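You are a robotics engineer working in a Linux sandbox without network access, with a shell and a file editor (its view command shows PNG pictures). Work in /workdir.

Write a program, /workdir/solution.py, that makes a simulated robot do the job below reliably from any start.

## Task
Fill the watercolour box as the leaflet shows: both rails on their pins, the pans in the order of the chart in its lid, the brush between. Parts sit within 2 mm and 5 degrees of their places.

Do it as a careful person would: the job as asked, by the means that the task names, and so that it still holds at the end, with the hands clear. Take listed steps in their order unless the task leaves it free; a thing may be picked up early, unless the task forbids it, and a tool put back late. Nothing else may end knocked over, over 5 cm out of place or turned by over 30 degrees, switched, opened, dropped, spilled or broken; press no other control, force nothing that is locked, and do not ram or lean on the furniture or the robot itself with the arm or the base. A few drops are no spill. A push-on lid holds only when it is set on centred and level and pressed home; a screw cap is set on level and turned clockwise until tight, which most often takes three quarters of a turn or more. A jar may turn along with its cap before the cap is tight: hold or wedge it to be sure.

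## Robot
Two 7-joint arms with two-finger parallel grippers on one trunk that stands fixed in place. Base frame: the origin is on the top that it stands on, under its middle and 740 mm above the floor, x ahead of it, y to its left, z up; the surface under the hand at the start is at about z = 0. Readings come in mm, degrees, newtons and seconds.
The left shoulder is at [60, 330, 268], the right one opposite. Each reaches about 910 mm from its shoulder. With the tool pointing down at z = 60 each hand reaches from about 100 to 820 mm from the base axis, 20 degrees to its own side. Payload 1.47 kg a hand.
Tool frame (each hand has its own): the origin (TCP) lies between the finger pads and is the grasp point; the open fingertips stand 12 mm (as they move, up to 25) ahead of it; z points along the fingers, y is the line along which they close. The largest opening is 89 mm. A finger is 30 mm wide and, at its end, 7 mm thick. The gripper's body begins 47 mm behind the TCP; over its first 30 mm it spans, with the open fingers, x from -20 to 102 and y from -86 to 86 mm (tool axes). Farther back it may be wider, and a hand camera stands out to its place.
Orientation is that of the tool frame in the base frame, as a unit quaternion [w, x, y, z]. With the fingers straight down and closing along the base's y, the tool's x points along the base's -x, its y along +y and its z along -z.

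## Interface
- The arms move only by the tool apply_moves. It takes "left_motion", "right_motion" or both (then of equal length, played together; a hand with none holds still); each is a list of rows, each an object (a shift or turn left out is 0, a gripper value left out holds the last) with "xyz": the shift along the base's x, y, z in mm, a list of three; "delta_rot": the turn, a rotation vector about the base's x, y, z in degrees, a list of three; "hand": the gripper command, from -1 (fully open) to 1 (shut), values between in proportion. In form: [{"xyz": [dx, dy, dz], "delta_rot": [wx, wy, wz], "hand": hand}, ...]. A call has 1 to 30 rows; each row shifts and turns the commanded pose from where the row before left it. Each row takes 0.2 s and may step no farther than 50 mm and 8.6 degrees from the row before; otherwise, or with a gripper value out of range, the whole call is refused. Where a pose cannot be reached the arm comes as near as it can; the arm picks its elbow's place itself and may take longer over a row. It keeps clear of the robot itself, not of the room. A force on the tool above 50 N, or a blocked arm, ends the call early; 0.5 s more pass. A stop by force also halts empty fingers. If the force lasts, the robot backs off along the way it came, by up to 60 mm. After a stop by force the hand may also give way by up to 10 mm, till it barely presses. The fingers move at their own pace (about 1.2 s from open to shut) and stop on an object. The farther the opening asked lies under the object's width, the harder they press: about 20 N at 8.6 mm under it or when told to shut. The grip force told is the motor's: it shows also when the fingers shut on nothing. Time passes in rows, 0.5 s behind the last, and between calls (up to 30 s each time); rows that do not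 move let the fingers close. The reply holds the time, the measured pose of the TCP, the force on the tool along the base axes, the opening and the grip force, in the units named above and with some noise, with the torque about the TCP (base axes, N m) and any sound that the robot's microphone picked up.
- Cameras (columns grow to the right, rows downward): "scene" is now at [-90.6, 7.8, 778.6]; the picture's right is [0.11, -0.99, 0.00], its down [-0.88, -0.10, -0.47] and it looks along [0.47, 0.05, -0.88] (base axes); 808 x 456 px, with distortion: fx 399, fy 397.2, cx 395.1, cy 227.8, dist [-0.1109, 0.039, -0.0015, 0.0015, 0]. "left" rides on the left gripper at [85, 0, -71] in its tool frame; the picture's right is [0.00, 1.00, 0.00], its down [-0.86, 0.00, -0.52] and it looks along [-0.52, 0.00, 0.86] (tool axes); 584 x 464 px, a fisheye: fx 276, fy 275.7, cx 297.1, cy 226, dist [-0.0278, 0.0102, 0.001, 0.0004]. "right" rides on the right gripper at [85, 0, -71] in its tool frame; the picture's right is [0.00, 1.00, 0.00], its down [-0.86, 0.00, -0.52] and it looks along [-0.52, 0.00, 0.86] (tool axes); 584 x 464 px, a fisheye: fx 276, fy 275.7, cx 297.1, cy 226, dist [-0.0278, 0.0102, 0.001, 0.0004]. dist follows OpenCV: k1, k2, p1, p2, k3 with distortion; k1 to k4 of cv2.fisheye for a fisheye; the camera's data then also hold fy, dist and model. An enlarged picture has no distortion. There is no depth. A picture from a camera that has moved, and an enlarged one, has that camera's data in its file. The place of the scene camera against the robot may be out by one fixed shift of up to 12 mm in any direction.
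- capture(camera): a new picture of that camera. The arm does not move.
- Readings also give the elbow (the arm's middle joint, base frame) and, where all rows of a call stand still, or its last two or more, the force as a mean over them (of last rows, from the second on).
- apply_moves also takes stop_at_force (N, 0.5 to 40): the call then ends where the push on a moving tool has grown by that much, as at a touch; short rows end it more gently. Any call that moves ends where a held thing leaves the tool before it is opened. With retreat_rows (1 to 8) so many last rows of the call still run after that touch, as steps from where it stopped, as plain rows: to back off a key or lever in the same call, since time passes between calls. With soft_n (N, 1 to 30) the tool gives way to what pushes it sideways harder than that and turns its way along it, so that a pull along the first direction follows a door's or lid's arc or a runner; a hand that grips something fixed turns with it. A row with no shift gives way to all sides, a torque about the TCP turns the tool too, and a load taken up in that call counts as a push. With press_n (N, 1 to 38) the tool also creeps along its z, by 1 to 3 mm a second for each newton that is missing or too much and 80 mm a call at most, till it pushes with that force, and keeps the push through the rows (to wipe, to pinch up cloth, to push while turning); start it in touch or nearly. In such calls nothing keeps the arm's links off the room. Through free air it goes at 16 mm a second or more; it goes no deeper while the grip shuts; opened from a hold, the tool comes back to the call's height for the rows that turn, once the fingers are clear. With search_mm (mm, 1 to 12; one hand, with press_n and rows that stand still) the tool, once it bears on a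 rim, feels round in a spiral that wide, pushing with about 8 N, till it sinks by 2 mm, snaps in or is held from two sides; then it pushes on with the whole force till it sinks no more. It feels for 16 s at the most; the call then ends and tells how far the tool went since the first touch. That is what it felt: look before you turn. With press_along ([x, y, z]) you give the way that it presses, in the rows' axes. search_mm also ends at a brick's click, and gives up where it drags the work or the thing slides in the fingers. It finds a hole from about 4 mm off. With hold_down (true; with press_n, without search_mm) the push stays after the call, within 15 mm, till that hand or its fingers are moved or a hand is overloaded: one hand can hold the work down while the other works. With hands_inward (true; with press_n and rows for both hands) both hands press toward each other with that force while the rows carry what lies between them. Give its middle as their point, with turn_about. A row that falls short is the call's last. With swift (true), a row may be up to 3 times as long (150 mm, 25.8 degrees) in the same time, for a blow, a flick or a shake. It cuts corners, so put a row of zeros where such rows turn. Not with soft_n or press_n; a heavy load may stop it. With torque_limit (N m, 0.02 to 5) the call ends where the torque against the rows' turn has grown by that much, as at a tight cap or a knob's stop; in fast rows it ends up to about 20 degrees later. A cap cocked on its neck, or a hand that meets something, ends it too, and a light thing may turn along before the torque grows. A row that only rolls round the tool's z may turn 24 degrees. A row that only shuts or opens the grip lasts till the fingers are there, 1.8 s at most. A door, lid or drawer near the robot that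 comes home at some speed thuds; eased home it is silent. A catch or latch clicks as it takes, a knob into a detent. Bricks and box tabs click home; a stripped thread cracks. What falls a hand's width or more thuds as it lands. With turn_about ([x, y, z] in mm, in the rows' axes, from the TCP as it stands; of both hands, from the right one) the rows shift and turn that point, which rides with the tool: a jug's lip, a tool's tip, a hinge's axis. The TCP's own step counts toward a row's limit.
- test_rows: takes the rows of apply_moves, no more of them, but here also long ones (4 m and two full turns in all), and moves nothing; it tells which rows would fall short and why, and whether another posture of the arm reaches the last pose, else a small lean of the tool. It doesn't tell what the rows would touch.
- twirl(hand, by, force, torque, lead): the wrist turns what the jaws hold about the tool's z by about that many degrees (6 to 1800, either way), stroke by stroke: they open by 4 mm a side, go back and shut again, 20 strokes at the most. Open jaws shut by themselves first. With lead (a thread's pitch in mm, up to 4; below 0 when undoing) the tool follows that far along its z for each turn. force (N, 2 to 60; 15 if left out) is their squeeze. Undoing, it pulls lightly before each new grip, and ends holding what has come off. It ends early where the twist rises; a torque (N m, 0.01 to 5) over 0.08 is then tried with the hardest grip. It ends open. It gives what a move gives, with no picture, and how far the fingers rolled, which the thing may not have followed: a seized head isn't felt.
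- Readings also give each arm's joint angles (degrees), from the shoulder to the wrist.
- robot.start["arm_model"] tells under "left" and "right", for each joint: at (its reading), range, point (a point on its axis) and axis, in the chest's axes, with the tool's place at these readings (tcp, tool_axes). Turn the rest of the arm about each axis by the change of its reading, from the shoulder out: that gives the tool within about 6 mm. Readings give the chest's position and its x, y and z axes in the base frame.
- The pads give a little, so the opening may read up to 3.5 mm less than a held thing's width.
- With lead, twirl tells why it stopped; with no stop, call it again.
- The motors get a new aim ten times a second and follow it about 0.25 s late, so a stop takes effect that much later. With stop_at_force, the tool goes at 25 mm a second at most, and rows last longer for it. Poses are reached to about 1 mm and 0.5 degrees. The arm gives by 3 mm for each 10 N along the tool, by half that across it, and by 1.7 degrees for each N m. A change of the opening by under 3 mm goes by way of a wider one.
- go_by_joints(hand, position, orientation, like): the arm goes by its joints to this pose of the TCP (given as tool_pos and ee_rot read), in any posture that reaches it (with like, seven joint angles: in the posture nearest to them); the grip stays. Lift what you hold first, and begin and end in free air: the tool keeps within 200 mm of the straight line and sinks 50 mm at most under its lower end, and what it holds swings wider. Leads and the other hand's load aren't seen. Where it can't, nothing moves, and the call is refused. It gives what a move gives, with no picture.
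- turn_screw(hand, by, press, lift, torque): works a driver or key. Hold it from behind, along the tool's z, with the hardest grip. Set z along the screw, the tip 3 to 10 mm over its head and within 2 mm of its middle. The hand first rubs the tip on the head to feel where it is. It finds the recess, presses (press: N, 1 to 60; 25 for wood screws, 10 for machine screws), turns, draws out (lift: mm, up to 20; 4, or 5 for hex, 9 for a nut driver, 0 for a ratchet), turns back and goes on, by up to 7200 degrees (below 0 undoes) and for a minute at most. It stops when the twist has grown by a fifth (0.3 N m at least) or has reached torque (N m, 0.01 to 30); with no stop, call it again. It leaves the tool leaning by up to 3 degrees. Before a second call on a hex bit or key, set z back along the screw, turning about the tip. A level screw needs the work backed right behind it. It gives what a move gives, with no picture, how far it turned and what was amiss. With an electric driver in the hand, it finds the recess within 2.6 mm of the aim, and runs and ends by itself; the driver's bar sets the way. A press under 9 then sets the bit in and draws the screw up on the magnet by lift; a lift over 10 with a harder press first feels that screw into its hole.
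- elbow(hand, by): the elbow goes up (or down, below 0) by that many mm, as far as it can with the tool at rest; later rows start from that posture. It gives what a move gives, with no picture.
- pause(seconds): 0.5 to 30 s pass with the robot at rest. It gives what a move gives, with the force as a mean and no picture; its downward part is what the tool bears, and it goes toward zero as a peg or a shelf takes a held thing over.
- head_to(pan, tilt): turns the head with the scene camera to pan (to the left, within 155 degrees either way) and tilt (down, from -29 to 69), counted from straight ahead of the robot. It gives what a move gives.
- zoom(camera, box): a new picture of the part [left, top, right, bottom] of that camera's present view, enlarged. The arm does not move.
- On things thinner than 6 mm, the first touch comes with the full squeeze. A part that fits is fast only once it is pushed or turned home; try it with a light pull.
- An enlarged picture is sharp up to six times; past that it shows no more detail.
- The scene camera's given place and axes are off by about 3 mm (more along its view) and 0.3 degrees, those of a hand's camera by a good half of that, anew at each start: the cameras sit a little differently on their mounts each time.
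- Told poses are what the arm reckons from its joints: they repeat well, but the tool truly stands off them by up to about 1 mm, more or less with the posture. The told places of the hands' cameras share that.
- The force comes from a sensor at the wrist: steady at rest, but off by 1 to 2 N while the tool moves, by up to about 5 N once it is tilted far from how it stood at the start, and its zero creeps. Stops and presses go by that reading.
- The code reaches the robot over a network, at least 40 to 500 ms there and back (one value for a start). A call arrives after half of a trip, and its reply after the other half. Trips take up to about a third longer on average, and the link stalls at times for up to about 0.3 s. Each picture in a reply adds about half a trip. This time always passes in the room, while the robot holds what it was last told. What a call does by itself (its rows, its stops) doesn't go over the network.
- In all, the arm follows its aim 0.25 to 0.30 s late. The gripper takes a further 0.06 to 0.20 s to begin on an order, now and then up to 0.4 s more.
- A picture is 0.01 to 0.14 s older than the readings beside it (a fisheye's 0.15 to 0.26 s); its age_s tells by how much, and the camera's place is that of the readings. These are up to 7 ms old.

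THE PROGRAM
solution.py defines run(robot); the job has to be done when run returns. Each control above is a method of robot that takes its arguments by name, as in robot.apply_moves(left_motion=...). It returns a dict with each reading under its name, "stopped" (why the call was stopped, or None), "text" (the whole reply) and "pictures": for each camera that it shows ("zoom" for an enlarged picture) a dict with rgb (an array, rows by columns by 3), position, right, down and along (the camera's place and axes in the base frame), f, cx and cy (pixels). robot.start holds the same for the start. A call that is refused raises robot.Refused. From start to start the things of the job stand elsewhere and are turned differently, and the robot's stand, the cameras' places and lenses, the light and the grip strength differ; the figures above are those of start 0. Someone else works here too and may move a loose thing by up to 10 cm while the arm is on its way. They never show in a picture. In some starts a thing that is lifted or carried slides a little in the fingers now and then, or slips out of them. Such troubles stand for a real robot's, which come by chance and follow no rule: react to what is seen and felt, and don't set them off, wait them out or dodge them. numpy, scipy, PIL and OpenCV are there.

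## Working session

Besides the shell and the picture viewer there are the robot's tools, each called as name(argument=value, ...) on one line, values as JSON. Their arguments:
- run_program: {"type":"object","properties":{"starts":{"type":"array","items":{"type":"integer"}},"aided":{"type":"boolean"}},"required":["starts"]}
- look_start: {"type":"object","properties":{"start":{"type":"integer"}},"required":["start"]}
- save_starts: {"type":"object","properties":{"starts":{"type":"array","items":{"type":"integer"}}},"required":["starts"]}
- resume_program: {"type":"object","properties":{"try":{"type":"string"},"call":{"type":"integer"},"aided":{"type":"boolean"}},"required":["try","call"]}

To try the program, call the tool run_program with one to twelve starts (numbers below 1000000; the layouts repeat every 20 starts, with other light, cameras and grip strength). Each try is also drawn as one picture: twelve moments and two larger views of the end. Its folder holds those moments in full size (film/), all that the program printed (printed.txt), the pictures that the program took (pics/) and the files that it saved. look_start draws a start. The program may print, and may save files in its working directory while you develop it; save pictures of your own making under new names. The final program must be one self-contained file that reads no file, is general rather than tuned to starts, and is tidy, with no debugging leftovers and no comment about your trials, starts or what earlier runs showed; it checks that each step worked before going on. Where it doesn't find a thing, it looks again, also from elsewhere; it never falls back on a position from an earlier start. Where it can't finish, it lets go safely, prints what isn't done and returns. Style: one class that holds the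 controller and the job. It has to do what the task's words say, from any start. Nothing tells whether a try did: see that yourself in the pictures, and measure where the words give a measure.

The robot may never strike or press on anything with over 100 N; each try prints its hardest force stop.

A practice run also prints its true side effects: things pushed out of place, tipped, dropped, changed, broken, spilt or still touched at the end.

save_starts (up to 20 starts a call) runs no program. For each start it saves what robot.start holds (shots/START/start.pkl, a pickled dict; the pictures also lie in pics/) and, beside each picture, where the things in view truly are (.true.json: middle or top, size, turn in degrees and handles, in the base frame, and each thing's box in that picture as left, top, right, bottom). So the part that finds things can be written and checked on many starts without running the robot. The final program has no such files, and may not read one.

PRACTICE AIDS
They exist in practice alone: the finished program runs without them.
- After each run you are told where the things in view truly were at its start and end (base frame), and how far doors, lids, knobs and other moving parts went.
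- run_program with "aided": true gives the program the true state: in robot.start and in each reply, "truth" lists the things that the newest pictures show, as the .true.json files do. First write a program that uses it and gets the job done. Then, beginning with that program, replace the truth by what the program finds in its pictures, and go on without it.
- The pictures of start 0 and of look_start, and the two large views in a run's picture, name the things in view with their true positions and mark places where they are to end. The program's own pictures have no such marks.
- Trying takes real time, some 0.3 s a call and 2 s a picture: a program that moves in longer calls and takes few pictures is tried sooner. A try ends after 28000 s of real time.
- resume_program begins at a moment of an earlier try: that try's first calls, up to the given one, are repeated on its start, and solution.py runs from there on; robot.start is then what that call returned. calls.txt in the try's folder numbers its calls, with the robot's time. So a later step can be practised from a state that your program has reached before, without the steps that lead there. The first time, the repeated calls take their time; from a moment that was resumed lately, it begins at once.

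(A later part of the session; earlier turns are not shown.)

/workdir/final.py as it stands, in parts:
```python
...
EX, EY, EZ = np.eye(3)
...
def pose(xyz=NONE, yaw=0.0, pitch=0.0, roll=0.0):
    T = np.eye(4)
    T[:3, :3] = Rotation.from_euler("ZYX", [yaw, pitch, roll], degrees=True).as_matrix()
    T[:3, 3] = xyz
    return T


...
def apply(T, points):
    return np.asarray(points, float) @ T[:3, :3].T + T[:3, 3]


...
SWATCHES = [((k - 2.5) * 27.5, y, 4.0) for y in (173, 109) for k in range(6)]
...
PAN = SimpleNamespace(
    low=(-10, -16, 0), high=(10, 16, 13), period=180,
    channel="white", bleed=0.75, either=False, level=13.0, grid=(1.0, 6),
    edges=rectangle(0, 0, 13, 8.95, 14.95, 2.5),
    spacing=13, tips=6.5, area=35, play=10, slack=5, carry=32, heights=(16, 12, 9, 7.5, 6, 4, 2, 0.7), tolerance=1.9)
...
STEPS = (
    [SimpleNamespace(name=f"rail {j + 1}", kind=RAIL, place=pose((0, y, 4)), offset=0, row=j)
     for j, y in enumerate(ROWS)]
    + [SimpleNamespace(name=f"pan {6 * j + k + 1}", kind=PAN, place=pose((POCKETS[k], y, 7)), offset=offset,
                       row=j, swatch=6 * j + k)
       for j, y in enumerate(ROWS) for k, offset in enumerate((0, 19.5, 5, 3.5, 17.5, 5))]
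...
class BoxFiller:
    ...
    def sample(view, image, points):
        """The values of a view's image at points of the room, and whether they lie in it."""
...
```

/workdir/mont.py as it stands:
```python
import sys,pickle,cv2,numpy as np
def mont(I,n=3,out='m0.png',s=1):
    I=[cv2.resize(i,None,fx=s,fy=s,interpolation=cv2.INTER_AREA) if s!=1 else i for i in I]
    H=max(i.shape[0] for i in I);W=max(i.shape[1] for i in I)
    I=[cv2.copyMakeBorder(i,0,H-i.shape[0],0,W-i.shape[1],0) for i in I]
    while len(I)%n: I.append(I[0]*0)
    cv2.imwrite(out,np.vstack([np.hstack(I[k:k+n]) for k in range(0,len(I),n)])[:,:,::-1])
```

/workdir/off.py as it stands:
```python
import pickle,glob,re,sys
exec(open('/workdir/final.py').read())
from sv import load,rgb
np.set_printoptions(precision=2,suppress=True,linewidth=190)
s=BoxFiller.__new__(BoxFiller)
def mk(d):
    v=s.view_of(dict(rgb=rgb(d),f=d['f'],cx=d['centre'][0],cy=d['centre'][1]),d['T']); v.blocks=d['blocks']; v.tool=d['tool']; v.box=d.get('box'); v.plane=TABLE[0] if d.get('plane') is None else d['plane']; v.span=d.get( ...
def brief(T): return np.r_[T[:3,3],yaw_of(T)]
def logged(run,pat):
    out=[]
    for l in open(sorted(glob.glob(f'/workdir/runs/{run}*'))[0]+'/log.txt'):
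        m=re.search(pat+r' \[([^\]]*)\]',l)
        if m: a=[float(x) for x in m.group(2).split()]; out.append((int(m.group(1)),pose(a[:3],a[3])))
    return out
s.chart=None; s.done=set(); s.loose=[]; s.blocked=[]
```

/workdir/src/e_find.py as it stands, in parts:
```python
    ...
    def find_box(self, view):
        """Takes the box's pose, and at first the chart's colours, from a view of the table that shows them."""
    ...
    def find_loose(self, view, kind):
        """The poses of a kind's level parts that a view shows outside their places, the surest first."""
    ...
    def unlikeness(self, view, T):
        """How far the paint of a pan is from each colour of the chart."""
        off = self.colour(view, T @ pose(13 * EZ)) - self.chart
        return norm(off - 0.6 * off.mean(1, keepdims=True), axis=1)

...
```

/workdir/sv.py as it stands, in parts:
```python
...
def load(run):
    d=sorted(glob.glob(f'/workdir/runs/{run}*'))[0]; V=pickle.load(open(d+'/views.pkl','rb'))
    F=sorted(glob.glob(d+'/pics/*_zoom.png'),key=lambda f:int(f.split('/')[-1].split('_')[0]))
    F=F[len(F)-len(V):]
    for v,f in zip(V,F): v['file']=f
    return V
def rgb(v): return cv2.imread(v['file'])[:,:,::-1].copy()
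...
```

run_program(starts=[1,3,5,6,7,10])

```text
start 1: the program ran to its end; ended at 879 s after 622 calls; force stops 0; side effects: none; picture: runs/026_start1/film.png
truly, at the start (base frame, mm): watercolour box middle [274.0, 62.0, 10.0], turned -89.0 degrees; pan rail middle [432.0, 276.0, 4.0], turned -91.0 degrees; pan rail middle [438.0, -147.0, 4.0], turned -80.0 degrees; yellow paint pan middle [309.0, 276.0, 7.0], turned -82.0 degrees; orange paint pan middle [368.0, -96.0, 7.0], turned -95.0 degrees; red paint pan middle [298.0, -182.0, 7.0], turned -76.0 degrees; pink paint pan middle [142.0, 122.0, 7.0], turned -152.0 degrees; purple paint pan middle [370.0, 268.0, 7.0], turned -99.0 degrees; blue paint pan middle [152.0, -11.0, 7.0], turned -57.0 degrees; teal paint pan middle [142.0, -71.0, 7.0], turned -127.0 degrees; green paint pan middle [361.0, 217.0, 7.0], turned -84.0 degrees; beige paint pan middle [184.0, 225.0, 7.0], turned -82.0 degrees; brown paint pan middle [294.0, -110.0, 7.0], turned -90.0 degrees; grey paint pan middle [120.0, 216.0, 7.0], turned -121.0 degrees; black paint pan middle [236.0, -211.0, 7.0], turned -28.0 degrees; travel brush middle [499.0, 229.0, 17.0], turned -81.0 degrees
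truly, at the end (base frame, mm): watercolour box middle [274.0, 61.0, 10.0], turned -89.0 degrees; pan rail middle [244.0, 61.0, 8.0], turned -89.0 degrees; pan rail middle [304.0, 61.0, 8.0], turned -89.0 degrees; yellow paint pan middle [303.0, 120.0, 14.0], turned -89.0 degrees; orange paint pan middle [303.0, 96.0, 14.0], turned -89.0 degrees; red paint pan middle [304.0, 73.0, 14.0], turned -89.0 degrees; pink paint pan middle [304.0, 49.0, 14.0], turned -89.0 degrees; purple paint pan middle [305.0, 26.0, 14.0], turned -89.0 degrees; blue paint pan middle [305.0, 3.0, 14.0], turned -89.0 degrees; teal paint pan middle [243.0, 119.0, 14.0], turned -89.0 degrees; green paint pan middle [244.0, 95.0, 14.0], turned -89.0 degrees; beige paint pan middle [244.0, 72.0, 14.0], turned -89.0 degrees; brown paint pan middle [244.0, 48.0, 14.0], turned -89.0 degrees; grey paint pan middle [245.0, 25.0, 14.0], turned -89.0 degrees; black paint pan middle [244.0, 2.0, 14.0], turned -89.0 degrees; travel brush middle [274.0, 62.0, 17.0], turned -89.0 degrees
Trouble: a thing is no longer where it was seen
The box is filled.
calls 622 real 788 done 15

start 3: the program ran to its end; ended at 2177 s after 996 calls; force stops 0; side effects: none; picture: runs/026_start3/film.png
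truly, at the start (base frame, mm): watercolour box middle [276.0, 44.0, 10.0], turned -83.0 degrees; pan rail middle [435.0, 263.0, 4.0], turned -90.0 degrees; pan rail middle [454.0, -144.0, 4.0], turned -108.0 degrees; yellow paint pan middle [321.0, 270.0, 7.0], turned -96.0 degrees; orange paint pan middle [364.0, -97.0, 7.0], turned -92.0 degrees; red paint pan middle [366.0, -205.0, 7.0], turned -85.0 degrees; pink paint pan middle [142.0, 146.0, 7.0], turned -57.0 degrees; purple paint pan middle [301.0, 316.0, 7.0], turned 158.0 degrees; blue paint pan middle [195.0, -113.0, 7.0], turned -95.0 degrees; teal paint pan middle [176.0, -157.0, 7.0], turned 22.0 degrees; green paint pan middle [357.0, 202.0, 7.0], turned -121.0 degrees; beige paint pan middle [276.0, 196.0, 7.0], turned -86.0 degrees; brown paint pan middle [279.0, -129.0, 7.0], turned -83.0 degrees; grey paint pan middle [163.0, 229.0, 7.0], turned -117.0 degrees; black paint pan middle [371.0, -138.0, 7.0], turned -69.0 degrees; travel brush middle [499.0, 248.0, 17.0], turned -85.0 degrees
truly, at the end (base frame, mm): watercolour box middle [276.0, 45.0, 10.0], turned -83.0 degrees; pan rail middle [247.0, 41.0, 8.0], turned -83.0 degrees; pan rail middle [307.0, 48.0, 8.0], turned -83.0 degrees; yellow paint pan middle [299.0, 106.0, 14.0], turned -83.0 degrees; orange paint pan middle [302.0, 83.0, 14.0], turned 97.0 degrees; red paint pan middle [305.0, 60.0, 14.0], turned -83.0 degrees; pink paint pan middle [308.0, 36.0, 14.0], turned -83.0 degrees; purple paint pan middle [311.0, 14.0, 14.0], turned 97.0 degrees; blue paint pan middle [314.0, -10.0, 14.0], turned -83.0 degrees; teal paint pan middle [240.0, 99.0, 14.0], turned 97.0 degrees; green paint pan middle [243.0, 76.0, 14.0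], turned -83.0 degrees; beige paint pan middle [246.0, 53.0, 14.0], turned -83.0 degrees; brown paint pan middle [248.0, 30.0, 14.0], turned -83.0 degrees; grey paint pan middle [163.0, 229.0, 7.0], turned -117.0 degrees; black paint pan middle [371.0, -138.0, 7.0], turned -69.0 degrees; travel brush middle [499.0, 248.0, 17.0], turned -85.0 degrees
Trouble: the part has slid too far in the fingers
Trouble: no hand reaches pan 11
Trouble: no hand reaches pan 11
Trouble: no hand reaches pan 11
Trouble: no hand reaches pan 11
Trouble: no hand reaches pan 11
Trouble: no hand reaches pan 11
Trouble: no hand reaches pan 11
Trouble: no hand reaches pan 11
Trouble: no hand reaches pan 11
Trouble: no hand reaches pan 11
Trouble: no hand reaches pan 11
Trouble: no hand reaches pan 11
Not done: pan 11, pan 12, brush
calls 996 real 2377 done 12

start 5: the program ran to its end; ended at 1069 s after 673 calls; force stops 0; side effects: none; picture: runs/026_start5/film.png
truly, at the start (base frame, mm): watercolour box middle [247.0, 24.0, 10.0], turned -88.0 degrees; pan rail middle [439.0, 259.0, 4.0], turned -87.0 degrees; pan rail middle [444.0, -174.0, 4.0], turned -88.0 degrees; yellow paint pan middle [281.0, 317.0, 7.0], turned -86.0 degrees; orange paint pan middle [371.0, -98.0, 7.0], turned -93.0 degrees; red paint pan middle [280.0, -139.0, 7.0], turned -92.0 degrees; pink paint pan middle [160.0, 177.0, 7.0], turned -125.0 degrees; purple paint pan middle [326.0, 262.0, 7.0], turned -61.0 degrees; blue paint pan middle [142.0, 15.0, 7.0], turned -86.0 degrees; teal paint pan middle [191.0, -112.0, 7.0], turned -78.0 degrees; green paint pan middle [360.0, 196.0, 7.0], turned -137.0 degrees; beige paint pan middle [254.0, 220.0, 7.0], turned -118.0 degrees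; brown paint pan middle [296.0, -100.0, 7.0], turned -93.0 degrees; grey paint pan middle [99.0, 218.0, 7.0], turned -124.0 degrees; black paint pan middle [378.0, -139.0, 7.0], turned -79.0 degrees; travel brush middle [497.0, 244.0, 17.0], turned -83.0 degrees
truly, at the end (base frame, mm): watercolour box middle [246.0, 24.0, 10.0], turned -88.0 degrees; pan rail middle [217.0, 23.0, 8.0], turned -88.0 degrees; pan rail middle [277.0, 24.0, 8.0], turned -88.0 degrees; yellow paint pan middle [275.0, 83.0, 14.0], turned -88.0 degrees; orange paint pan middle [275.0, 59.0, 14.0], turned -89.0 degrees; red paint pan middle [276.0, 36.0, 14.0], turned -88.0 degrees; pink paint pan middle [277.0, 13.0, 14.0], turned -88.0 degrees; purple paint pan middle [278.0, -11.0, 14.0], turned -88.0 degrees; blue paint pan middle [278.0, -35.0, 14.0], turned -88.0 degrees; teal paint pan middle [215.0, 81.0, 14.0], turned -88.0 degrees; green paint pan middle [216.0, 58.0, 14.0], turned -88.0 degrees; beige paint pan middle [216.0, 34.0, 14.0], turned -88.0 degrees; brown paint pan middle [217.0, 11.0, 14.0], turned -88.0 degrees; grey paint pan middle [217.0, -13.0, 14.0], turned -88.0 degrees; black paint pan middle [218.0, -36.0, 14.0], turned -88.0 degrees; travel brush middle [246.0, 24.0, 17.0], turned -88.0 degrees
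Trouble: the part is not in the fingers
Trouble: brush does not sit in its place
The box is filled.
calls 673 real 941 done 15

start 6: the program ran to its end; ended at 1563 s after 616 calls; force stops 0; side effects: none; picture: runs/026_start6/film.png
truly, at the start (base frame, mm): watercolour box middle [288.0, 54.0, 10.0], turned -95.0 degrees; pan rail middle [420.0, 280.0, 4.0], turned -94.0 degrees; pan rail middle [442.0, -173.0, 4.0], turned -83.0 degrees; yellow paint pan middle [164.0, 200.0, 7.0], turned 140.0 degrees; orange paint pan middle [379.0, -98.0, 7.0], turned 152.0 degrees; red paint pan middle [177.0, -158.0, 7.0], turned -92.0 degrees; pink paint pan middle [145.0, 90.0, 7.0], turned -34.0 degrees; purple paint pan middle [298.0, 267.0, 7.0], turned -57.0 degrees; blue paint pan middle [209.0, -82.0, 7.0], turned -31.0 degrees; teal paint pan middle [298.0, -149.0, 7.0], turned -105.0 degrees; green paint pan middle [355.0, 240.0, 7.0], turned -97.0 degrees; beige paint pan middle [233.0, 222.0, 7.0], turned -88.0 degrees; brown paint pan middle [322.0, -87.0, 7.0], turned -108.0 degrees; grey paint pan middle [175.0, 275.0, 7.0], turned -130.0 degrees; black paint pan middle [279.0, -209.0, 7.0], turned -125.0 degrees; travel brush middle [496.0, 230.0, 17.0], turned -92.0 degrees
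truly, at the end (base frame, mm): watercolour box middle [287.0, 54.0, 10.0], turned -95.0 degrees; pan rail middle [257.0, 57.0, 8.0], turned -96.0 degrees; pan rail middle [317.0, 51.0, 8.0], turned -96.0 degrees; yellow paint pan middle [150.0, 0.0, 7.0], turned 174.0 degrees; orange paint pan middle [379.0, -98.0, 7.0], turned 152.0 degrees; red paint pan middle [177.0, -158.0, 7.0], turned -92.0 degrees; pink paint pan middle [145.0, 90.0, 7.0], turned -34.0 degrees; purple paint pan middle [298.0, 267.0, 7.0], turned -57.0 degrees; blue paint pan middle [209.0, -82.0, 7.0], turned -31.0 degrees; teal paint pan middle [298.0, -149.0, 7.0], turned -105.0 degrees; green paint pan middle [355.0, 240.0, 7.0], turned -97.0 degrees; beige paint pan middle [233.0, 222.0, 7.0], turned -88.0 degrees; brown paint pan middle [322.0, -87.0, 7.0], turned -108.0 degrees; grey paint pan middle [175.0, 275.0, 7.0], turned -130.0 degrees; black paint pan middle [279.0, -209.0, 7.0], turned -125.0 degrees; travel brush middle [496.0, 230.0, 17.0], turned -92.0 degrees
Trouble: pan 1 is not in sight
Trouble: pan 1 is not in sight
Trouble: pan 1 is not in sight
Trouble: pan 1 is not in sight
Trouble: pan 1 is not in sight
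Trouble: pan 1 is not in sight
Trouble: pan 1 is not in sight
Trouble: pan 1 is not in sight
Trouble: pan 1 is not in sight
Trouble: pan 1 is not in sight
Trouble: pan 1 is not in sight
Not done: pan 1, pan 2, pan 3, pan 4, pan 5, pan 6, pan 7, pan 8, pan 9, pan 10, pan 11, pan 12, brush
calls 616 real 1748 done 2

start 7: the program ran to its end; ended at 2227 s after 1816 calls; force stops 0; side effects: none; picture: runs/026_start7/film.png
truly, at the start (base frame, mm): watercolour box middle [275.0, 69.0, 10.0], turned -96.0 degrees; pan rail middle [435.0, 263.0, 4.0], turned -90.0 degrees; pan rail middle [473.0, -165.0, 4.0], turned -100.0 degrees; yellow paint pan middle [276.0, 278.0, 7.0], turned -77.0 degrees; orange paint pan middle [388.0, -135.0, 7.0], turned -100.0 degrees; red paint pan middle [286.0, -208.0, 7.0], turned -85.0 degrees; pink paint pan middle [202.0, 234.0, 7.0], turned 87.0 degrees; purple paint pan middle [339.0, 321.0, 7.0], turned -105.0 degrees; blue paint pan middle [146.0, 9.0, 7.0], turned -69.0 degrees; teal paint pan middle [269.0, -142.0, 7.0], turned -94.0 degrees; green paint pan middle [365.0, 240.0, 7.0], turned -97.0 degrees; beige paint pan middle [285.0, 230.0, 7.0], turned -128.0 degrees; brown paint pan middle [271.0, -77.0, 7.0], turned -97.0 degrees; grey paint pan middle [126.0, 268.0, 7.0], turned -55.0 degrees; black paint pan middle [397.0, -196.0, 7.0], turned 124.0 degrees; travel brush middle [490.0, 288.0, 17.0], turned -89.0 degrees
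truly, at the end (base frame, mm): watercolour box middle [275.0, 69.0, 10.0], turned -96.0 degrees; pan rail middle [304.0, 66.0, 8.0], turned -96.0 degrees; pan rail middle [244.0, 73.0, 8.0], turned -96.0 degrees; yellow paint pan middle [311.0, 125.0, 14.0], turned -96.0 degrees; orange paint pan middle [308.0, 101.0, 14.0], turned 84.0 degrees; red paint pan middle [306.0, 78.0, 14.0], turned -96.0 degrees; pink paint pan middle [303.0, 54.0, 14.0], turned 84.0 degrees; purple paint pan middle [300.0, 31.0, 14.0], turned -96.0 degrees; blue paint pan middle [298.0, 8.0, 14.0], turned -96.0 degrees; teal paint pan middle [251.0, 131.0, 14.0], turned -96.0 degrees; green paint pan middle [248.0, 107.0, 14.0], turned -96.0 degrees; beige paint pan middle [245.0, 84.0, 14.0], turned -96.0 degrees; brown paint pan middle [243.0, 61.0, 14.0], turned -96.0 degrees; grey paint pan middle [126.0, 268.0, 7.0], turned -55.0 degrees; black paint pan middle [397.0, -196.0, 7.0], turned 124.0 degrees; travel brush middle [490.0, 288.0, 17.0], turned -89.0 degrees
Trouble: no hand reaches pan 11
Trouble: no hand reaches pan 11
Trouble: no hand reaches pan 11
Trouble: no hand reaches pan 11
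Trouble: no hand reaches pan 11
Trouble: no hand reaches pan 11
Trouble: no hand reaches pan 11
Trouble: no hand reaches pan 11
Trouble: no hand reaches pan 11
Trouble: no hand reaches pan 11
Trouble: no hand reaches pan 11
Trouble: no hand reaches pan 11
Not done: pan 11, pan 12, brush
calls 1816 real 3561 done 12

start 10: the program ran to its end; ended at 943 s after 654 calls; force stops 0; side effects: none; picture: runs/026_start10/film.png
truly, at the start (base frame, mm): watercolour box middle [303.0, 70.0, 10.0], turned -89.0 degrees; pan rail middle [435.0, 263.0, 4.0], turned -90.0 degrees; pan rail middle [422.0, -131.0, 4.0], turned -88.0 degrees; yellow paint pan middle [185.0, 164.0, 7.0], turned -56.0 degrees; orange paint pan middle [347.0, -95.0, 7.0], turned -100.0 degrees; red paint pan middle [291.0, -160.0, 7.0], turned -117.0 degrees; pink paint pan middle [174.0, 209.0, 7.0], turned -95.0 degrees; purple paint pan middle [288.0, 275.0, 7.0], turned 12.0 degrees; blue paint pan middle [168.0, -114.0, 7.0], turned -102.0 degrees; teal paint pan middle [227.0, -121.0, 7.0], turned -77.0 degrees; green paint pan middle [371.0, 245.0, 7.0], turned -67.0 degrees; beige paint pan middle [278.0, 209.0, 7.0], turned 105.0 degrees; brown paint pan middle [152.0, -17.0, 7.0], turned 33.0 degrees; grey paint pan middle [162.0, 278.0, 7.0], turned -86.0 degrees; black paint pan middle [364.0, -210.0, 7.0], turned -11.0 degrees; travel brush middle [489.0, 298.0, 17.0], turned -90.0 degrees
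truly, at the end (base frame, mm): watercolour box middle [304.0, 70.0, 10.0], turned -88.0 degrees; pan rail middle [274.0, 69.0, 8.0], turned -88.0 degrees; pan rail middle [333.0, 71.0, 8.0], turned -88.0 degrees; yellow paint pan middle [332.0, 129.0, 14.0], turned 91.0 degrees; orange paint pan middle [332.0, 106.0, 14.0], turned 91.0 degrees; red paint pan middle [333.0, 83.0, 14.0], turned -88.0 degrees; pink paint pan middle [334.0, 59.0, 14.0], turned -88.0 degrees; purple paint pan middle [334.0, 35.0, 14.0], turned -88.0 degrees; blue paint pan middle [335.0, 12.0, 14.0], turned -88.0 degrees; teal paint pan middle [272.0, 128.0, 14.0], turned -89.0 degrees; green paint pan middle [273.0, 104.0, 14.0], turned -88.0 degrees; beige paint pan middle [273.0, 81.0, 14.0], turned 92.0 degrees; brown paint pan middle [274.0, 57.0, 14.0], turned 91.0 degrees; grey paint pan middle [275.0, 34.0, 14.0], turned -88.0 degrees; black paint pan middle [275.0, 11.0, 14.0], turned 91.0 degrees; travel brush middle [304.0, 69.0, 17.0], turned -88.0 degrees
Trouble: a thing is no longer where it was seen
Trouble: a thing is no longer where it was seen
The box is filled.
calls 654 real 865 done 15
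```

```bash
cd /workdir; ls runs | tail -8; for s in 3 7; do echo "=== $s"; grep -n "== done 12" runs/026_start$s/log.txt | head -2; awk '/== done 12/{c++} c==1' runs/026_start$s/log.txt | cut -c1-260 | head -24; done
```

```text
024_start2
025_start8
026_start1
026_start10
026_start3
026_start5
026_start6
026_start7
=== 3
258:== done 12 last placed call 495 t 753
264:== done 12 last trouble call 499 t 763
== done 12 last placed call 495 t 753
   box v84 True [276.53  44.79   3.36 -83.22] share 0.96 n 165 shift [-2.59  5.91]
   review share 1.00 off 1.10 colour margin 0.10
   loose pan 3 [(370, -137, -69), (162, 228, 62), (548, 189, -17)]
   loose brush 1 [(498, 248, -86)]
  TROUBLE 499 no hand reaches pan 11
=== 7
238:== done 12 last placed call 445 t 591
316:== done 12 last trouble call 521 t 728
== done 12 last placed call 445 t 591
   box v76 True [274.86  69.71  -0.49 -96.38] share 0.98 n 167 shift [ -1.17 -10.63]
   review share 1.00 off 1.95 colour margin 0.11
   loose pan 2 [(396, -194, -55), (128, 268, -54)]
   loose brush 1 [(492, 288, -88)]
   unreachable right right hand would fall short: row 5, 6, 7, 8, 9, 10, 11, 12, 13, 14, 15, 16, 17, 18, 19, 20, 21 (row 5: the arm would meet the other arm; short by 57.0 mm and 6.
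   unreachable right right hand would fall short: row 5, 6, 7, 8, 9, 10, 11, 12, 13, 14, 15, 16, 17, 18, 19, 20, 21 (row 5: the arm would meet the other arm; short by 57.0 mm and 6.
   unreachable right right hand would fall short: row 5, 6, 7, 8, 9, 10, 11, 12, 13, 14, 15, 16, 17, 18, 19, 20, 21 (row 5: the arm would meet the other arm; short by 46.0 mm and 4.
   unreachable left left hand would fall short: row 9, 10, 11, 12, 13, 14, 15, 16, 17, 18, 19, 20 (row 9: the arm would meet the robot's body; short by 11.0 mm and 0.0 degrees; ano
   unreachable left left hand would fall short: row 6, 7, 8, 9, 10, 11, 12, 13, 14, 15, 16, 17, 18, 19, 20, 21, 22 (row 6: the arm would meet the robot's body; short by 11.0 mm and
   unreachable left left hand would fall short: row 6, 7, 8, 9, 10, 11, 12, 13, 14, 15, 16, 17, 18, 19, 20, 21, 22, 23, 24, 25, 26, 27, 28, 29, 30 (row 6: the arm would meet the ro
   unreachable right right hand would fall short: row 5, 6, 7, 8, 9, 10, 11, 12, 13, 14, 15, 16, 17, 18, 19, 20, 21 (row 5: the arm would meet the other arm; short by 46.0 mm and 4.
   unreachable right right hand would fall short: row 5, 6, 7, 8, 9, 10, 11, 12, 13, 14, 15, 16, 17, 18, 19, 20, 21, 22 (row 5: the arm would meet the other arm; short by 75.0 mm an
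   unreachable right right hand would fall short: row 5, 6, 7, 8, 9, 10, 11, 12, 13, 14, 15, 16, 17, 18, 19, 20, 21, 22 (row 5: the arm would meet the other arm; short by 75.0 mm an
   unreachable right right hand would fall short: row 5, 6, 7, 8, 9, 10, 11, 12, 13, 14, 15, 16, 17, 18, 19, 20, 21, 22 (row 5: the arm would meet the other arm; short by 75.0 mm an
   unreachable left left hand would fall short: row 9, 10, 11, 12, 13, 14, 15, 16, 17, 18, 19, 20 (row 9: the arm would meet the robot's body; short by 11.0 mm and 0.0 degrees; ano
   unreachable right right hand would fall short: row 5, 6, 7, 8, 9, 10, 11, 12, 13, 14, 15, 16, 17, 18, 19, 20, 21, 22 (row 5: the arm would meet the other arm; short by 75.0 mm an
   unreachable right right hand would fall short: row 5, 6, 7, 8, 9, 10, 11, 12, 13, 14, 15, 16, 17, 18, 19, 20, 21, 22 (row 5: the arm would meet the other arm; short by 61.0 mm an
   unreachable right right hand would fall short: row 5, 6, 7, 8, 9, 10, 11, 12, 13, 14, 15, 16, 17, 18, 19, 20, 21 (row 5: the arm would meet the other arm; short by 61.0 mm and 1.
   unreachable right right hand would fall short: row 5, 6, 7, 8, 9, 10, 11, 12, 13, 14, 15, 16, 17, 18, 19, 20, 21 (row 5: the arm would meet the other arm; short by 106.0 mm and 2
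   unreachable right right hand would fall short: row 5, 6, 7, 8, 9, 10, 11, 12, 13, 14, 15, 16, 17, 18, 19, 20, 21, 22 (row 5: the arm would meet the other arm; short by 61.0 mm an
   unreachable right right hand would fall short: row 5, 6, 7, 8, 9, 10, 11, 12, 13, 14, 15, 16, 17, 18, 19, 20, 21 (row 5: the arm would meet the other arm; short by 64.0 mm and 7.
   unreachable right right hand would fall short: row 5, 6, 7, 8, 9, 10, 11, 12, 13, 14, 15, 16, 17, 18, 19, 20, 21, 22, 23, 24, 25, 26, 27, 28, 29, 30 (row 5: the arm would meet th
   unreachable right right hand would fall short: row 5, 6, 7, 8, 9, 10, 11, 12, 13, 14, 15, 16, 17, 18, 19, 20, 21, 22, 23, 24 (row 5: the arm would meet the other arm; short by 64
```

```bash
cd /workdir; awk '/== done 2/{c++} c>=1 && c<=3' runs/026_start6/log.txt | cut -c1-260 | head -70
```

```text
== done 2 last placed call 87 t 142
   box v16 True [286.89  54.92   0.34 -95.37] share 0.87 n 148 shift [ 1.37 -0.58]
   loose pan 13 
   loose brush 1 [(495, 231, -92)]
   unreachable right right hand would fall short: row 5, 6, 7, 8, 9, 10, 11, 12, 13, 14, 15, 16, 17, 18, 19, 20 (row 5: the arm would meet the other arm; short by 56.0 mm and 8.0 de
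   unreachable right right hand would fall short: row 5, 6, 7, 8, 9, 10, 11, 12, 13, 14, 15, 16, 17, 18, 19, 20 (row 5: the arm would meet the other arm; short by 15.0 mm and 1.0 de
   unreachable right right hand would fall short: row 5, 6, 7, 8, 9, 10, 11, 12, 13, 14, 15, 16, 17, 18, 19, 20 (row 5: the arm would meet the other arm; short by 15.0 mm and 1.0 de
   unreachable right right hand would fall short: row 5, 6, 7, 8, 9, 10, 11, 12, 13, 14, 15, 16, 17, 18, 19, 20 (row 5: the arm would meet the other arm; short by 56.0 mm and 8.0 de
   unreachable right right hand would fall short: row 5, 6, 7, 8, 9, 10, 11, 12, 13, 14, 15, 16, 17, 18, 19, 20, 21 (row 5: the arm would meet the other arm; short by 56.0 mm and 8.
   unreachable right right hand would fall short: row 5, 6, 7, 8, 9, 10, 11, 12, 13, 14, 15, 16, 17, 18, 19, 20 (row 5: the arm would meet the other arm; short by 15.0 mm and 1.0 de
   unreachable right right hand would fall short: row 5, 6, 7, 8, 9, 10, 11, 12, 13, 14, 15, 16, 17, 18, 19, 20 (row 5: the arm would meet the other arm; short by 15.0 mm and 1.0 de
   unreachable right right hand would fall short: row 5, 6, 7, 8, 9, 10, 11, 12, 13, 14, 15, 16, 17, 18, 19, 20, 21 (row 5: the arm would meet the other arm; short by 56.0 mm and 8.
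   plan pan 1 left RELOCATE cost 128 w 32+10 16s [163.32 200.21   0.   -39.98] tilt 0.0 grip [251. -48.  33.   8. -20.   0.] goal [150.   0.   0.  -5.] 0.0 [381. -62.  33.  57. -20.   0.]
    grip 42.0 -> 42.5
     match v17 pan [163.83 199.87  -0.63 -40.06] d [ 0.61  0.06 -0.63 -0.    0.   -0.08] share 1.00 n 32
     match v18 pan [163.96 199.93  -0.5  -40.13] d [ 0.06  0.13  0.13 -0.03 -0.01 -0.07] share 1.00 n 32
    descend c112 left -0.01 [-0.04 -0.1   0.01 -0.19  0.08 -0.1 ] F [-0.16, -0.21, -0.27]
    grip 23.5 -> 31.9
    descend c124 left 0.08 [ 0.23  0.17 -0.08 -0.19 -0.06  0.37] F [-0.18, 0.36, -0.73]
    grip 37.0 -> 37.2
== done 2 last moved call 126 t 205
   box v19 True [286.9   54.92   0.31 -95.37] share 0.87 n 148 shift [ 1.37 -0.58]
   loose pan 13 
   loose brush 1 [(495, 231, -92)]
   changes v19 v16 [(147, 0), (221, 351), (251, 399)]
   changes v19 v0 [(435, -265), (450, -264), (398, -99), (440, -72), (465, -30), (287, -21), (260, -13), (228, -10), (419, -9), (147, 0), (330, 1), (282, 22)]
    grip 40.0 -> 40.0
   examine [147.5   0.   16.   -0. ] views [20, 21, 22] -> None [(0.67, 150), (0.69, 138), (0.64, 147)]
    grip 40.0 -> 39.7
   examine [398. -99.  16.  -0.] views [23, 24, 25] -> None [(0.9, 200), (0.89, 199), (0.88, 197)]
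   examine [ 59.  283.5  16.   -0. ] views [] -> None []
    grip 40.0 -> 39.7
   examine [440. -72.  16.  -0.] views [26, 27, 28] -> None [(0.38, 84), (0.39, 80), (0.36, 87)]
   loose pan 8 
   loose brush 1 [(495, 229, -92)]
   loose pan 8 
   loose brush 0 []
   loose pan 6 
   loose brush 0 []
   loose pan 4 
   loose brush 2 [(279, -489, -112), (300, -439, 66)]
   loose pan 9 
   loose brush 0 []
   loose pan 7 
   loose brush 0 []
  TROUBLE 182 pan 1 is not in sight
== done 2 last trouble call 182 t 352
   box v35 True [286.89  54.93   0.33 -95.37] share 0.87 n 148 shift [ 1.37 -0.58]
   loose pan 13 
   loose brush 1 [(495, 231, -92)]
   changes v35 v16 [(147, 0), (122, 307), (255, 399)]
   changes v35 v0 [(435, -265), (449, -264), (398, -99), (465, -30), (287, -21), (260, -13), (228, -10), (419, -7), (147, 0), (330, 1), (282, 22), (333, 36)]
    grip 40.0 -> 40.0
   examine [147.5   0.   16.   -0. ] views [36, 37, 38] -> None [(0.77, 153), (0.63, 141), (0.58, 135)]
    grip 40.0 -> 39.7
   examine [398. -99.  16.  -0.] views [39, 40, 41] -> None [(1.0, 223), (0.98, 219), (0.96, 213)]
   examine [ 66.5 286.5  16.   -0. ] views [] -> None []
   examine [122.  307.5  16.   -0. ] views [] -> None []
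   loose pan 8 
   loose brush 1 [(495, 229, -92)]
   loose pan 8 
   loose brush 0 []
   loose pan 6 
   loose brush 0 []
   loose pan 4 
   loose brush 1 [(279, -488, -112)]
   loose pan 7 
   loose brush 0 []
   loose pan 7 
   loose brush 0 []
```

```bash
cd /workdir; cat sv.py; python3 sv.py 026_start6 19 20 21 22 s=700 n=2; cp m0.png m1.png; python3 sv.py 026_start3 84 s=1400 n=1
```

```text
"""sv.py RUN v1 v2 ... [s=scale] [n=cols]: montage of saved views"""
import sys,pickle,glob,cv2,numpy as np
from mont import mont
def load(run):
    d=sorted(glob.glob(f'/workdir/runs/{run}*'))[0]; V=pickle.load(open(d+'/views.pkl','rb'))
    F=sorted(glob.glob(d+'/pics/*_zoom.png'),key=lambda f:int(f.split('/')[-1].split('_')[0]))
    F=F[len(F)-len(V):]
    for v,f in zip(V,F): v['file']=f
    return V
def rgb(v): return cv2.imread(v['file'])[:,:,::-1].copy()
if __name__=='__main__':
    o=dict(a.split('=') for a in sys.argv[2:] if '=' in a); V=load(sys.argv[1]); I=[]
    for a in sys.argv[2:]:
        if '=' not in a:
            im=rgb(V[int(a)]); cv2.putText(im,a,(5,25),0,.9,(255,255,0),2); I.append(im)
    mont(I,int(o.get('n',min(3,len(I)))),'/workdir/m0.png',float(o.get('s',.7)))Traceback (most recent call last):
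  File "/workdir/sv.py", line 16, in <module>
    mont(I,int(o.get('n',min(3,len(I)))),'/workdir/m0.png',float(o.get('s',.7)))
    ~~~~^^^^^^^^^^^^^^^^^^^^^^^^^^^^^^^^^^^^^^^^^^^^^^^^^^^^^^^^^^^^^^^^^^^^^^^^
  File "/workdir/mont.py", line 3, in mont
    I=[cv2.resize(i,None,fx=s,fy=s,interpolation=cv2.INTER_AREA) if s!=1 else i for i in I]
       ~~~~~~~~~~^^^^^^^^^^^^^^^^^^^^^^^^^^^^^^^^^^^^^^^^^^^^^^^
cv2.error: OpenCV(4.12.0) /io/opencv/modules/core/src/alloc.cpp:73: error: (-4:Insufficient memory) Failed to allocate 540430800000 bytes in function 'OutOfMemoryError'

Traceback (most recent call last):
  File "/workdir/sv.py", line 16, in <module>
    mont(I,int(o.get('n',min(3,len(I)))),'/workdir/m0.png',float(o.get('s',.7)))
    ~~~~^^^^^^^^^^^^^^^^^^^^^^^^^^^^^^^^^^^^^^^^^^^^^^^^^^^^^^^^^^^^^^^^^^^^^^^^
  File "/workdir/mont.py", line 3, in mont
    I=[cv2.resize(i,None,fx=s,fy=s,interpolation=cv2.INTER_AREA) if s!=1 else i for i in I]
       ~~~~~~~~~~^^^^^^^^^^^^^^^^^^^^^^^^^^^^^^^^^^^^^^^^^^^^^^^
cv2.error: OpenCV(4.12.0) /io/opencv/modules/core/src/alloc.cpp:73: error: (-4:Insufficient memory) Failed to allocate 2161723200000 bytes in function 'OutOfMemoryError'
```

View /workdir/m1.png

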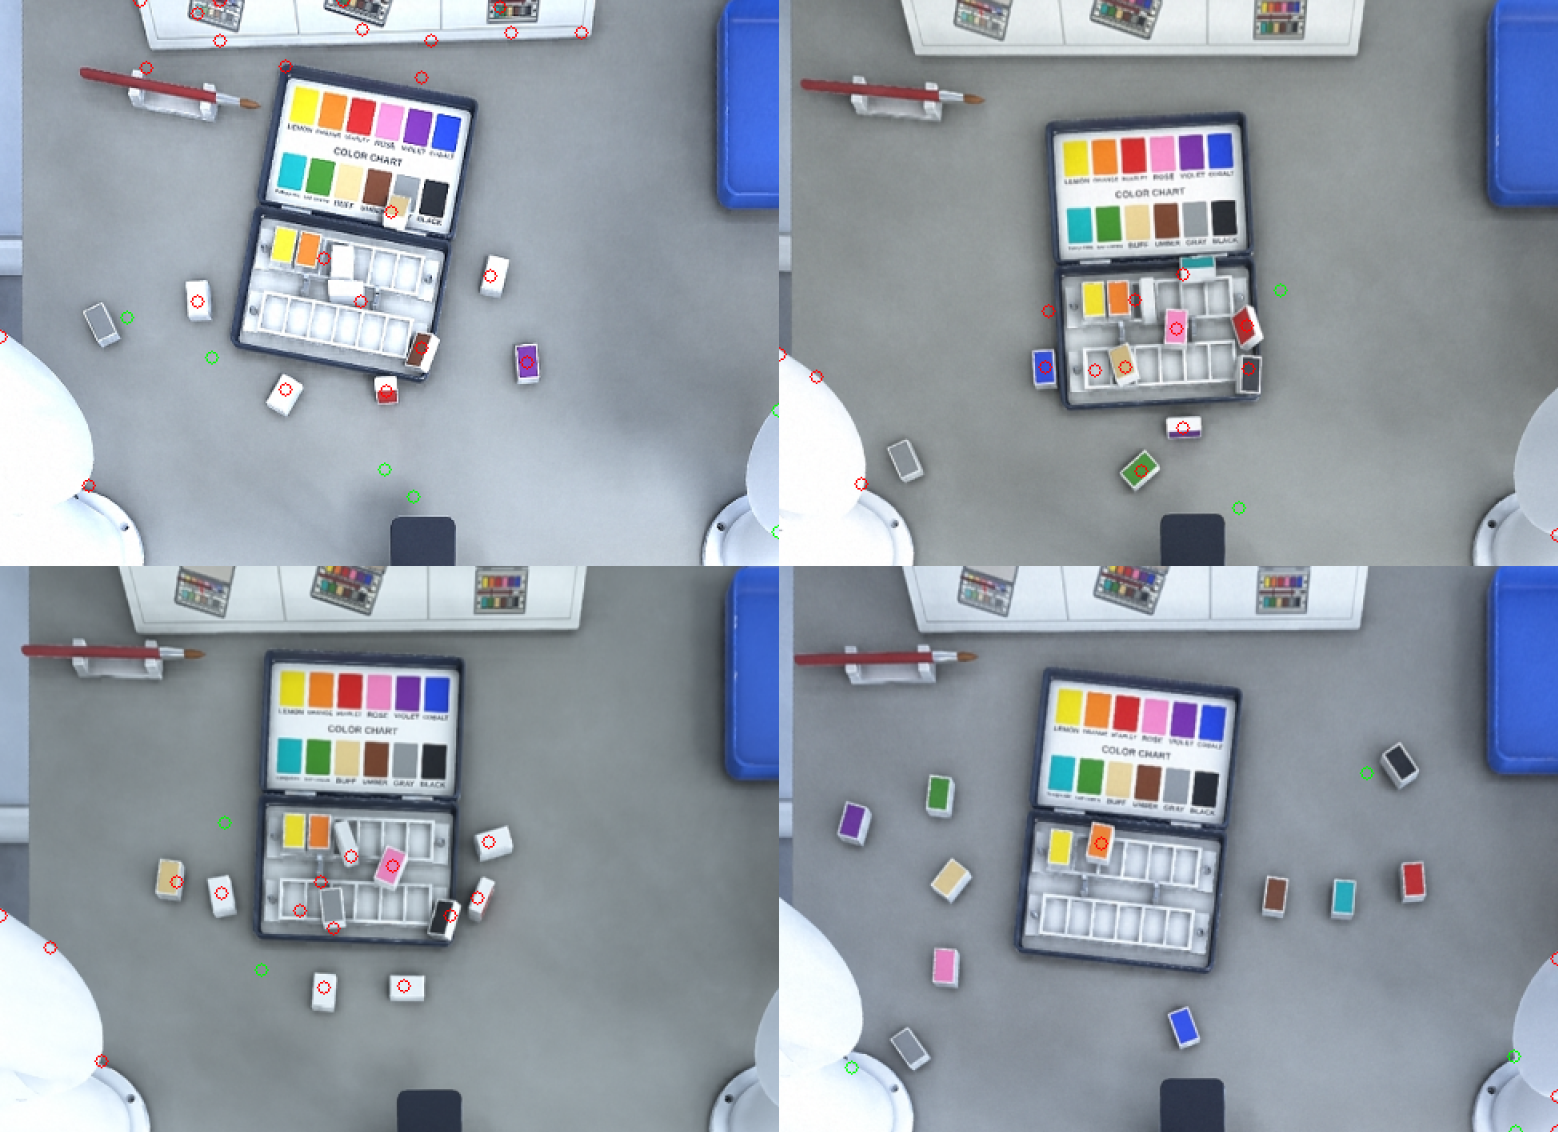

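View /workdir/m0.png

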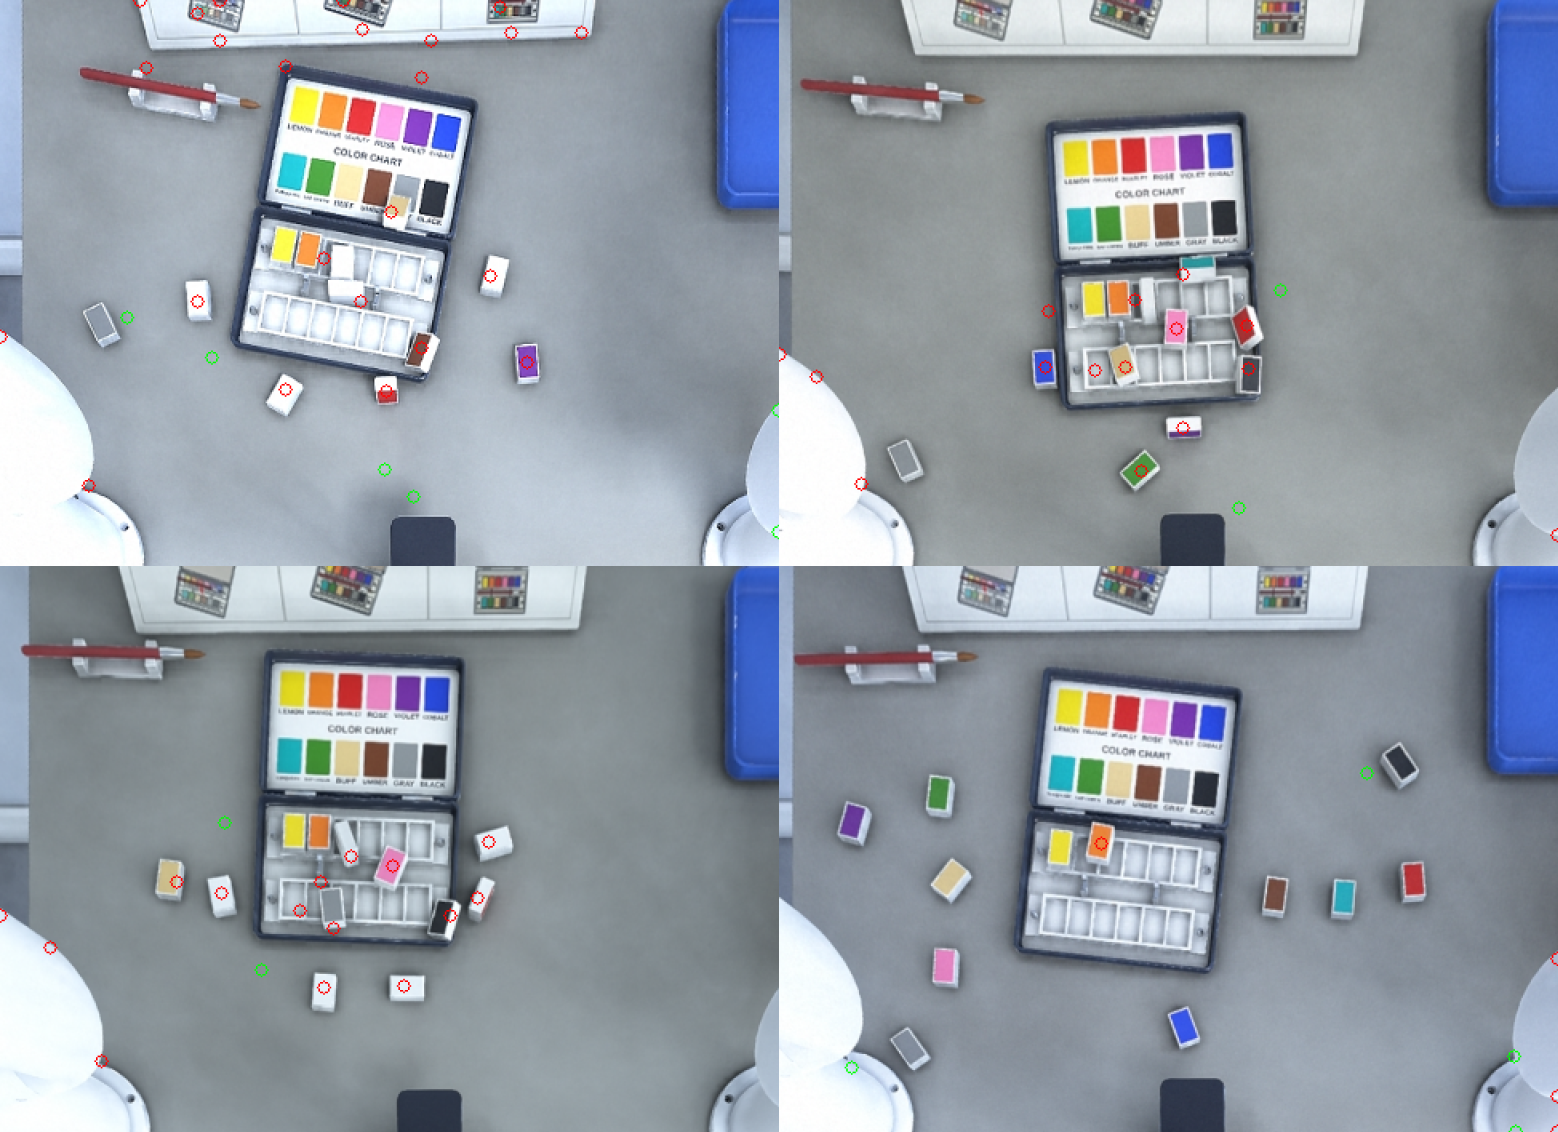

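```bash
cd /workdir; python3 - <<'E'
from off import *
from mont import mont
I=[]
for run,k in (('026_start6',19),('026_start3',84)):
    d=load(run)[k]; v=mk(d); s.chart=None; s.find_box(v); im=rgb(d)
    if run.endswith('3'): s.done={x.name for x in STEPS[:12]}
    else: s.done={x.name for x in STEPS[:2]}
    for T in s.find_loose(v,PAN):
        u=s.unlikeness(v,T); print(run,brief(T),u.argmin(),np.sort(u)[:2])
        q=apply(inv(v.T),apply(T,13*EZ)); p=q[:2]/q[2]*v.f+v.centre; cv2.circle(im,tuple(p.astype(int)),16,(255,0,0),1)
    I.append(im); print(im.shape)
mont(I,1,'m0.png',.8)
E
```

```text
026_start6 [208.78 -81.33   0.   -31.17] 5 [0.15 0.8 ]
026_start6 [ 177.13 -157.57    0.    -91.98] 2 [0.21 0.47]
026_start6 [ 298.18 -147.95    0.     74.5 ] 6 [0.23 0.71]
026_start6 [296.87 267.84   0.   -56.49] 4 [0.11 0.56]
026_start6 [378.51 -97.45   0.   -27.71] 1 [0.15 0.52]
026_start6 [354.37 240.31   0.    83.13] 7 [0.11 0.67]
026_start6 [ 279.25 -208.17    0.     55.4 ] 11 [0.01 0.67]
026_start6 [149.98   0.03   0.    -5.59] 1 [0.42 0.46]
026_start6 [321.82 -85.84   0.    72.09] 9 [0.12 0.57]
026_start6 [145.09  90.12   0.   -34.09] 3 [0.03 0.41]
026_start6 [232.75 222.34   0.   -88.  ] 8 [0.05 0.36]
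026_start6 [174.21 275.29   0.    50.38] 10 [0.06 0.41]
026_start6 [548.85 191.57   0.   -17.18] 10 [0.08 0.37]
(455, 808, 3)
026_start3 [ 369.58 -137.74    0.    -69.24] 11 [0.09 0.62]
026_start3 [162.57 228.55   0.    62.49] 10 [0.07 0.41]
026_start3 [547.88 189.78   0.   -17.9 ] 10 [0.06 0.38]
(455, 808, 3)
```

View /workdir/m0.png

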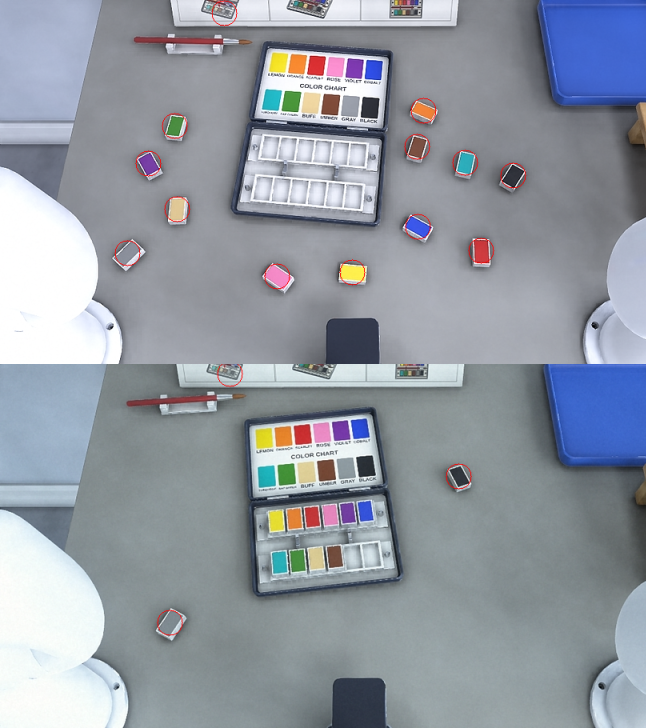

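```bash
cd /workdir; ls shots | tr '\n' ' '; python3 - <<'E'
from off import *
import json
for k in range(20):
    f=glob.glob(f'shots/{k}/pics/*scene*.true.json')[0]; J=json.load(open(f))
    J=J if isinstance(J,list) else J.get('things',J)
    out=[]
    for t in J:
        if 'pan' in t['name'] and 'rail' not in t['name']:
            m=np.array(t['middle'][:2]); 
            for sh in ((60,330),(60,-330)):
                r=norm(m-sh)
                if r<175:
                    b=np.degrees(np.arctan2(*(m-sh)[::-1])); yaw=[v for kk,v in t.items() if 'turn' in kk][0]
                    out.append((t['name'].split()[0],tuple(m.round()),round(r),'rel',round((yaw-b+90)%180-90)))
    print(k,[(a,(int(b[0]),int(b[1])),c,e) for a,b,c,_,e in out])
d=load('026_start6')[19]; v=mk(d); s.chart=None; s.find_box(v)
print(v.grey)
def raw(view,T):
    x, y = np.meshgrid(np.linspace(-5, 5, 7), np.linspace(-10, 10, 11))
    return np.median(s.sample(view, view.rgb, apply(T, np.stack([x, y, 0 * x], -1)))[0],(0,1))
for k in range(12): print(k,raw(v,s.box@pose(SWATCHES[k])))
s.done={x.name for x in STEPS[:2]}
for T in s.find_loose(v,PAN): print(brief(T),raw(v,T@pose(13*EZ)))
E
grep -h "review" runs/026_*/log.txt | awk '{print $3,$5,$8}' | sort -k3 -n | head -5; grep -h "review" runs/026_*/log.txt | awk '{print $3,$5,$8}' | sort -k2 -n | tail -3;  grep -h "review" runs/026_*/log.txt | awk '{print $3,$5,$8}' | sort -k1 -n | head -3
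```

```text
0 1 10 11 12 13 14 15 16 17 18 19 2 3 4 5 6 7 8 9 1.00 0.80 0.09
1.00 0.91 0.09
1.00 1.02 0.09
1.00 1.10 0.09
1.00 1.21 0.09
1.00 1.94 0.11
1.00 1.94 0.11
1.00 1.95 0.11
1.00 0.65 0.15
1.00 0.71 0.10
1.00 0.73 0.11Traceback (most recent call last):
  File "<stdin>", line 9, in <module>
KeyError: 'middle'
```

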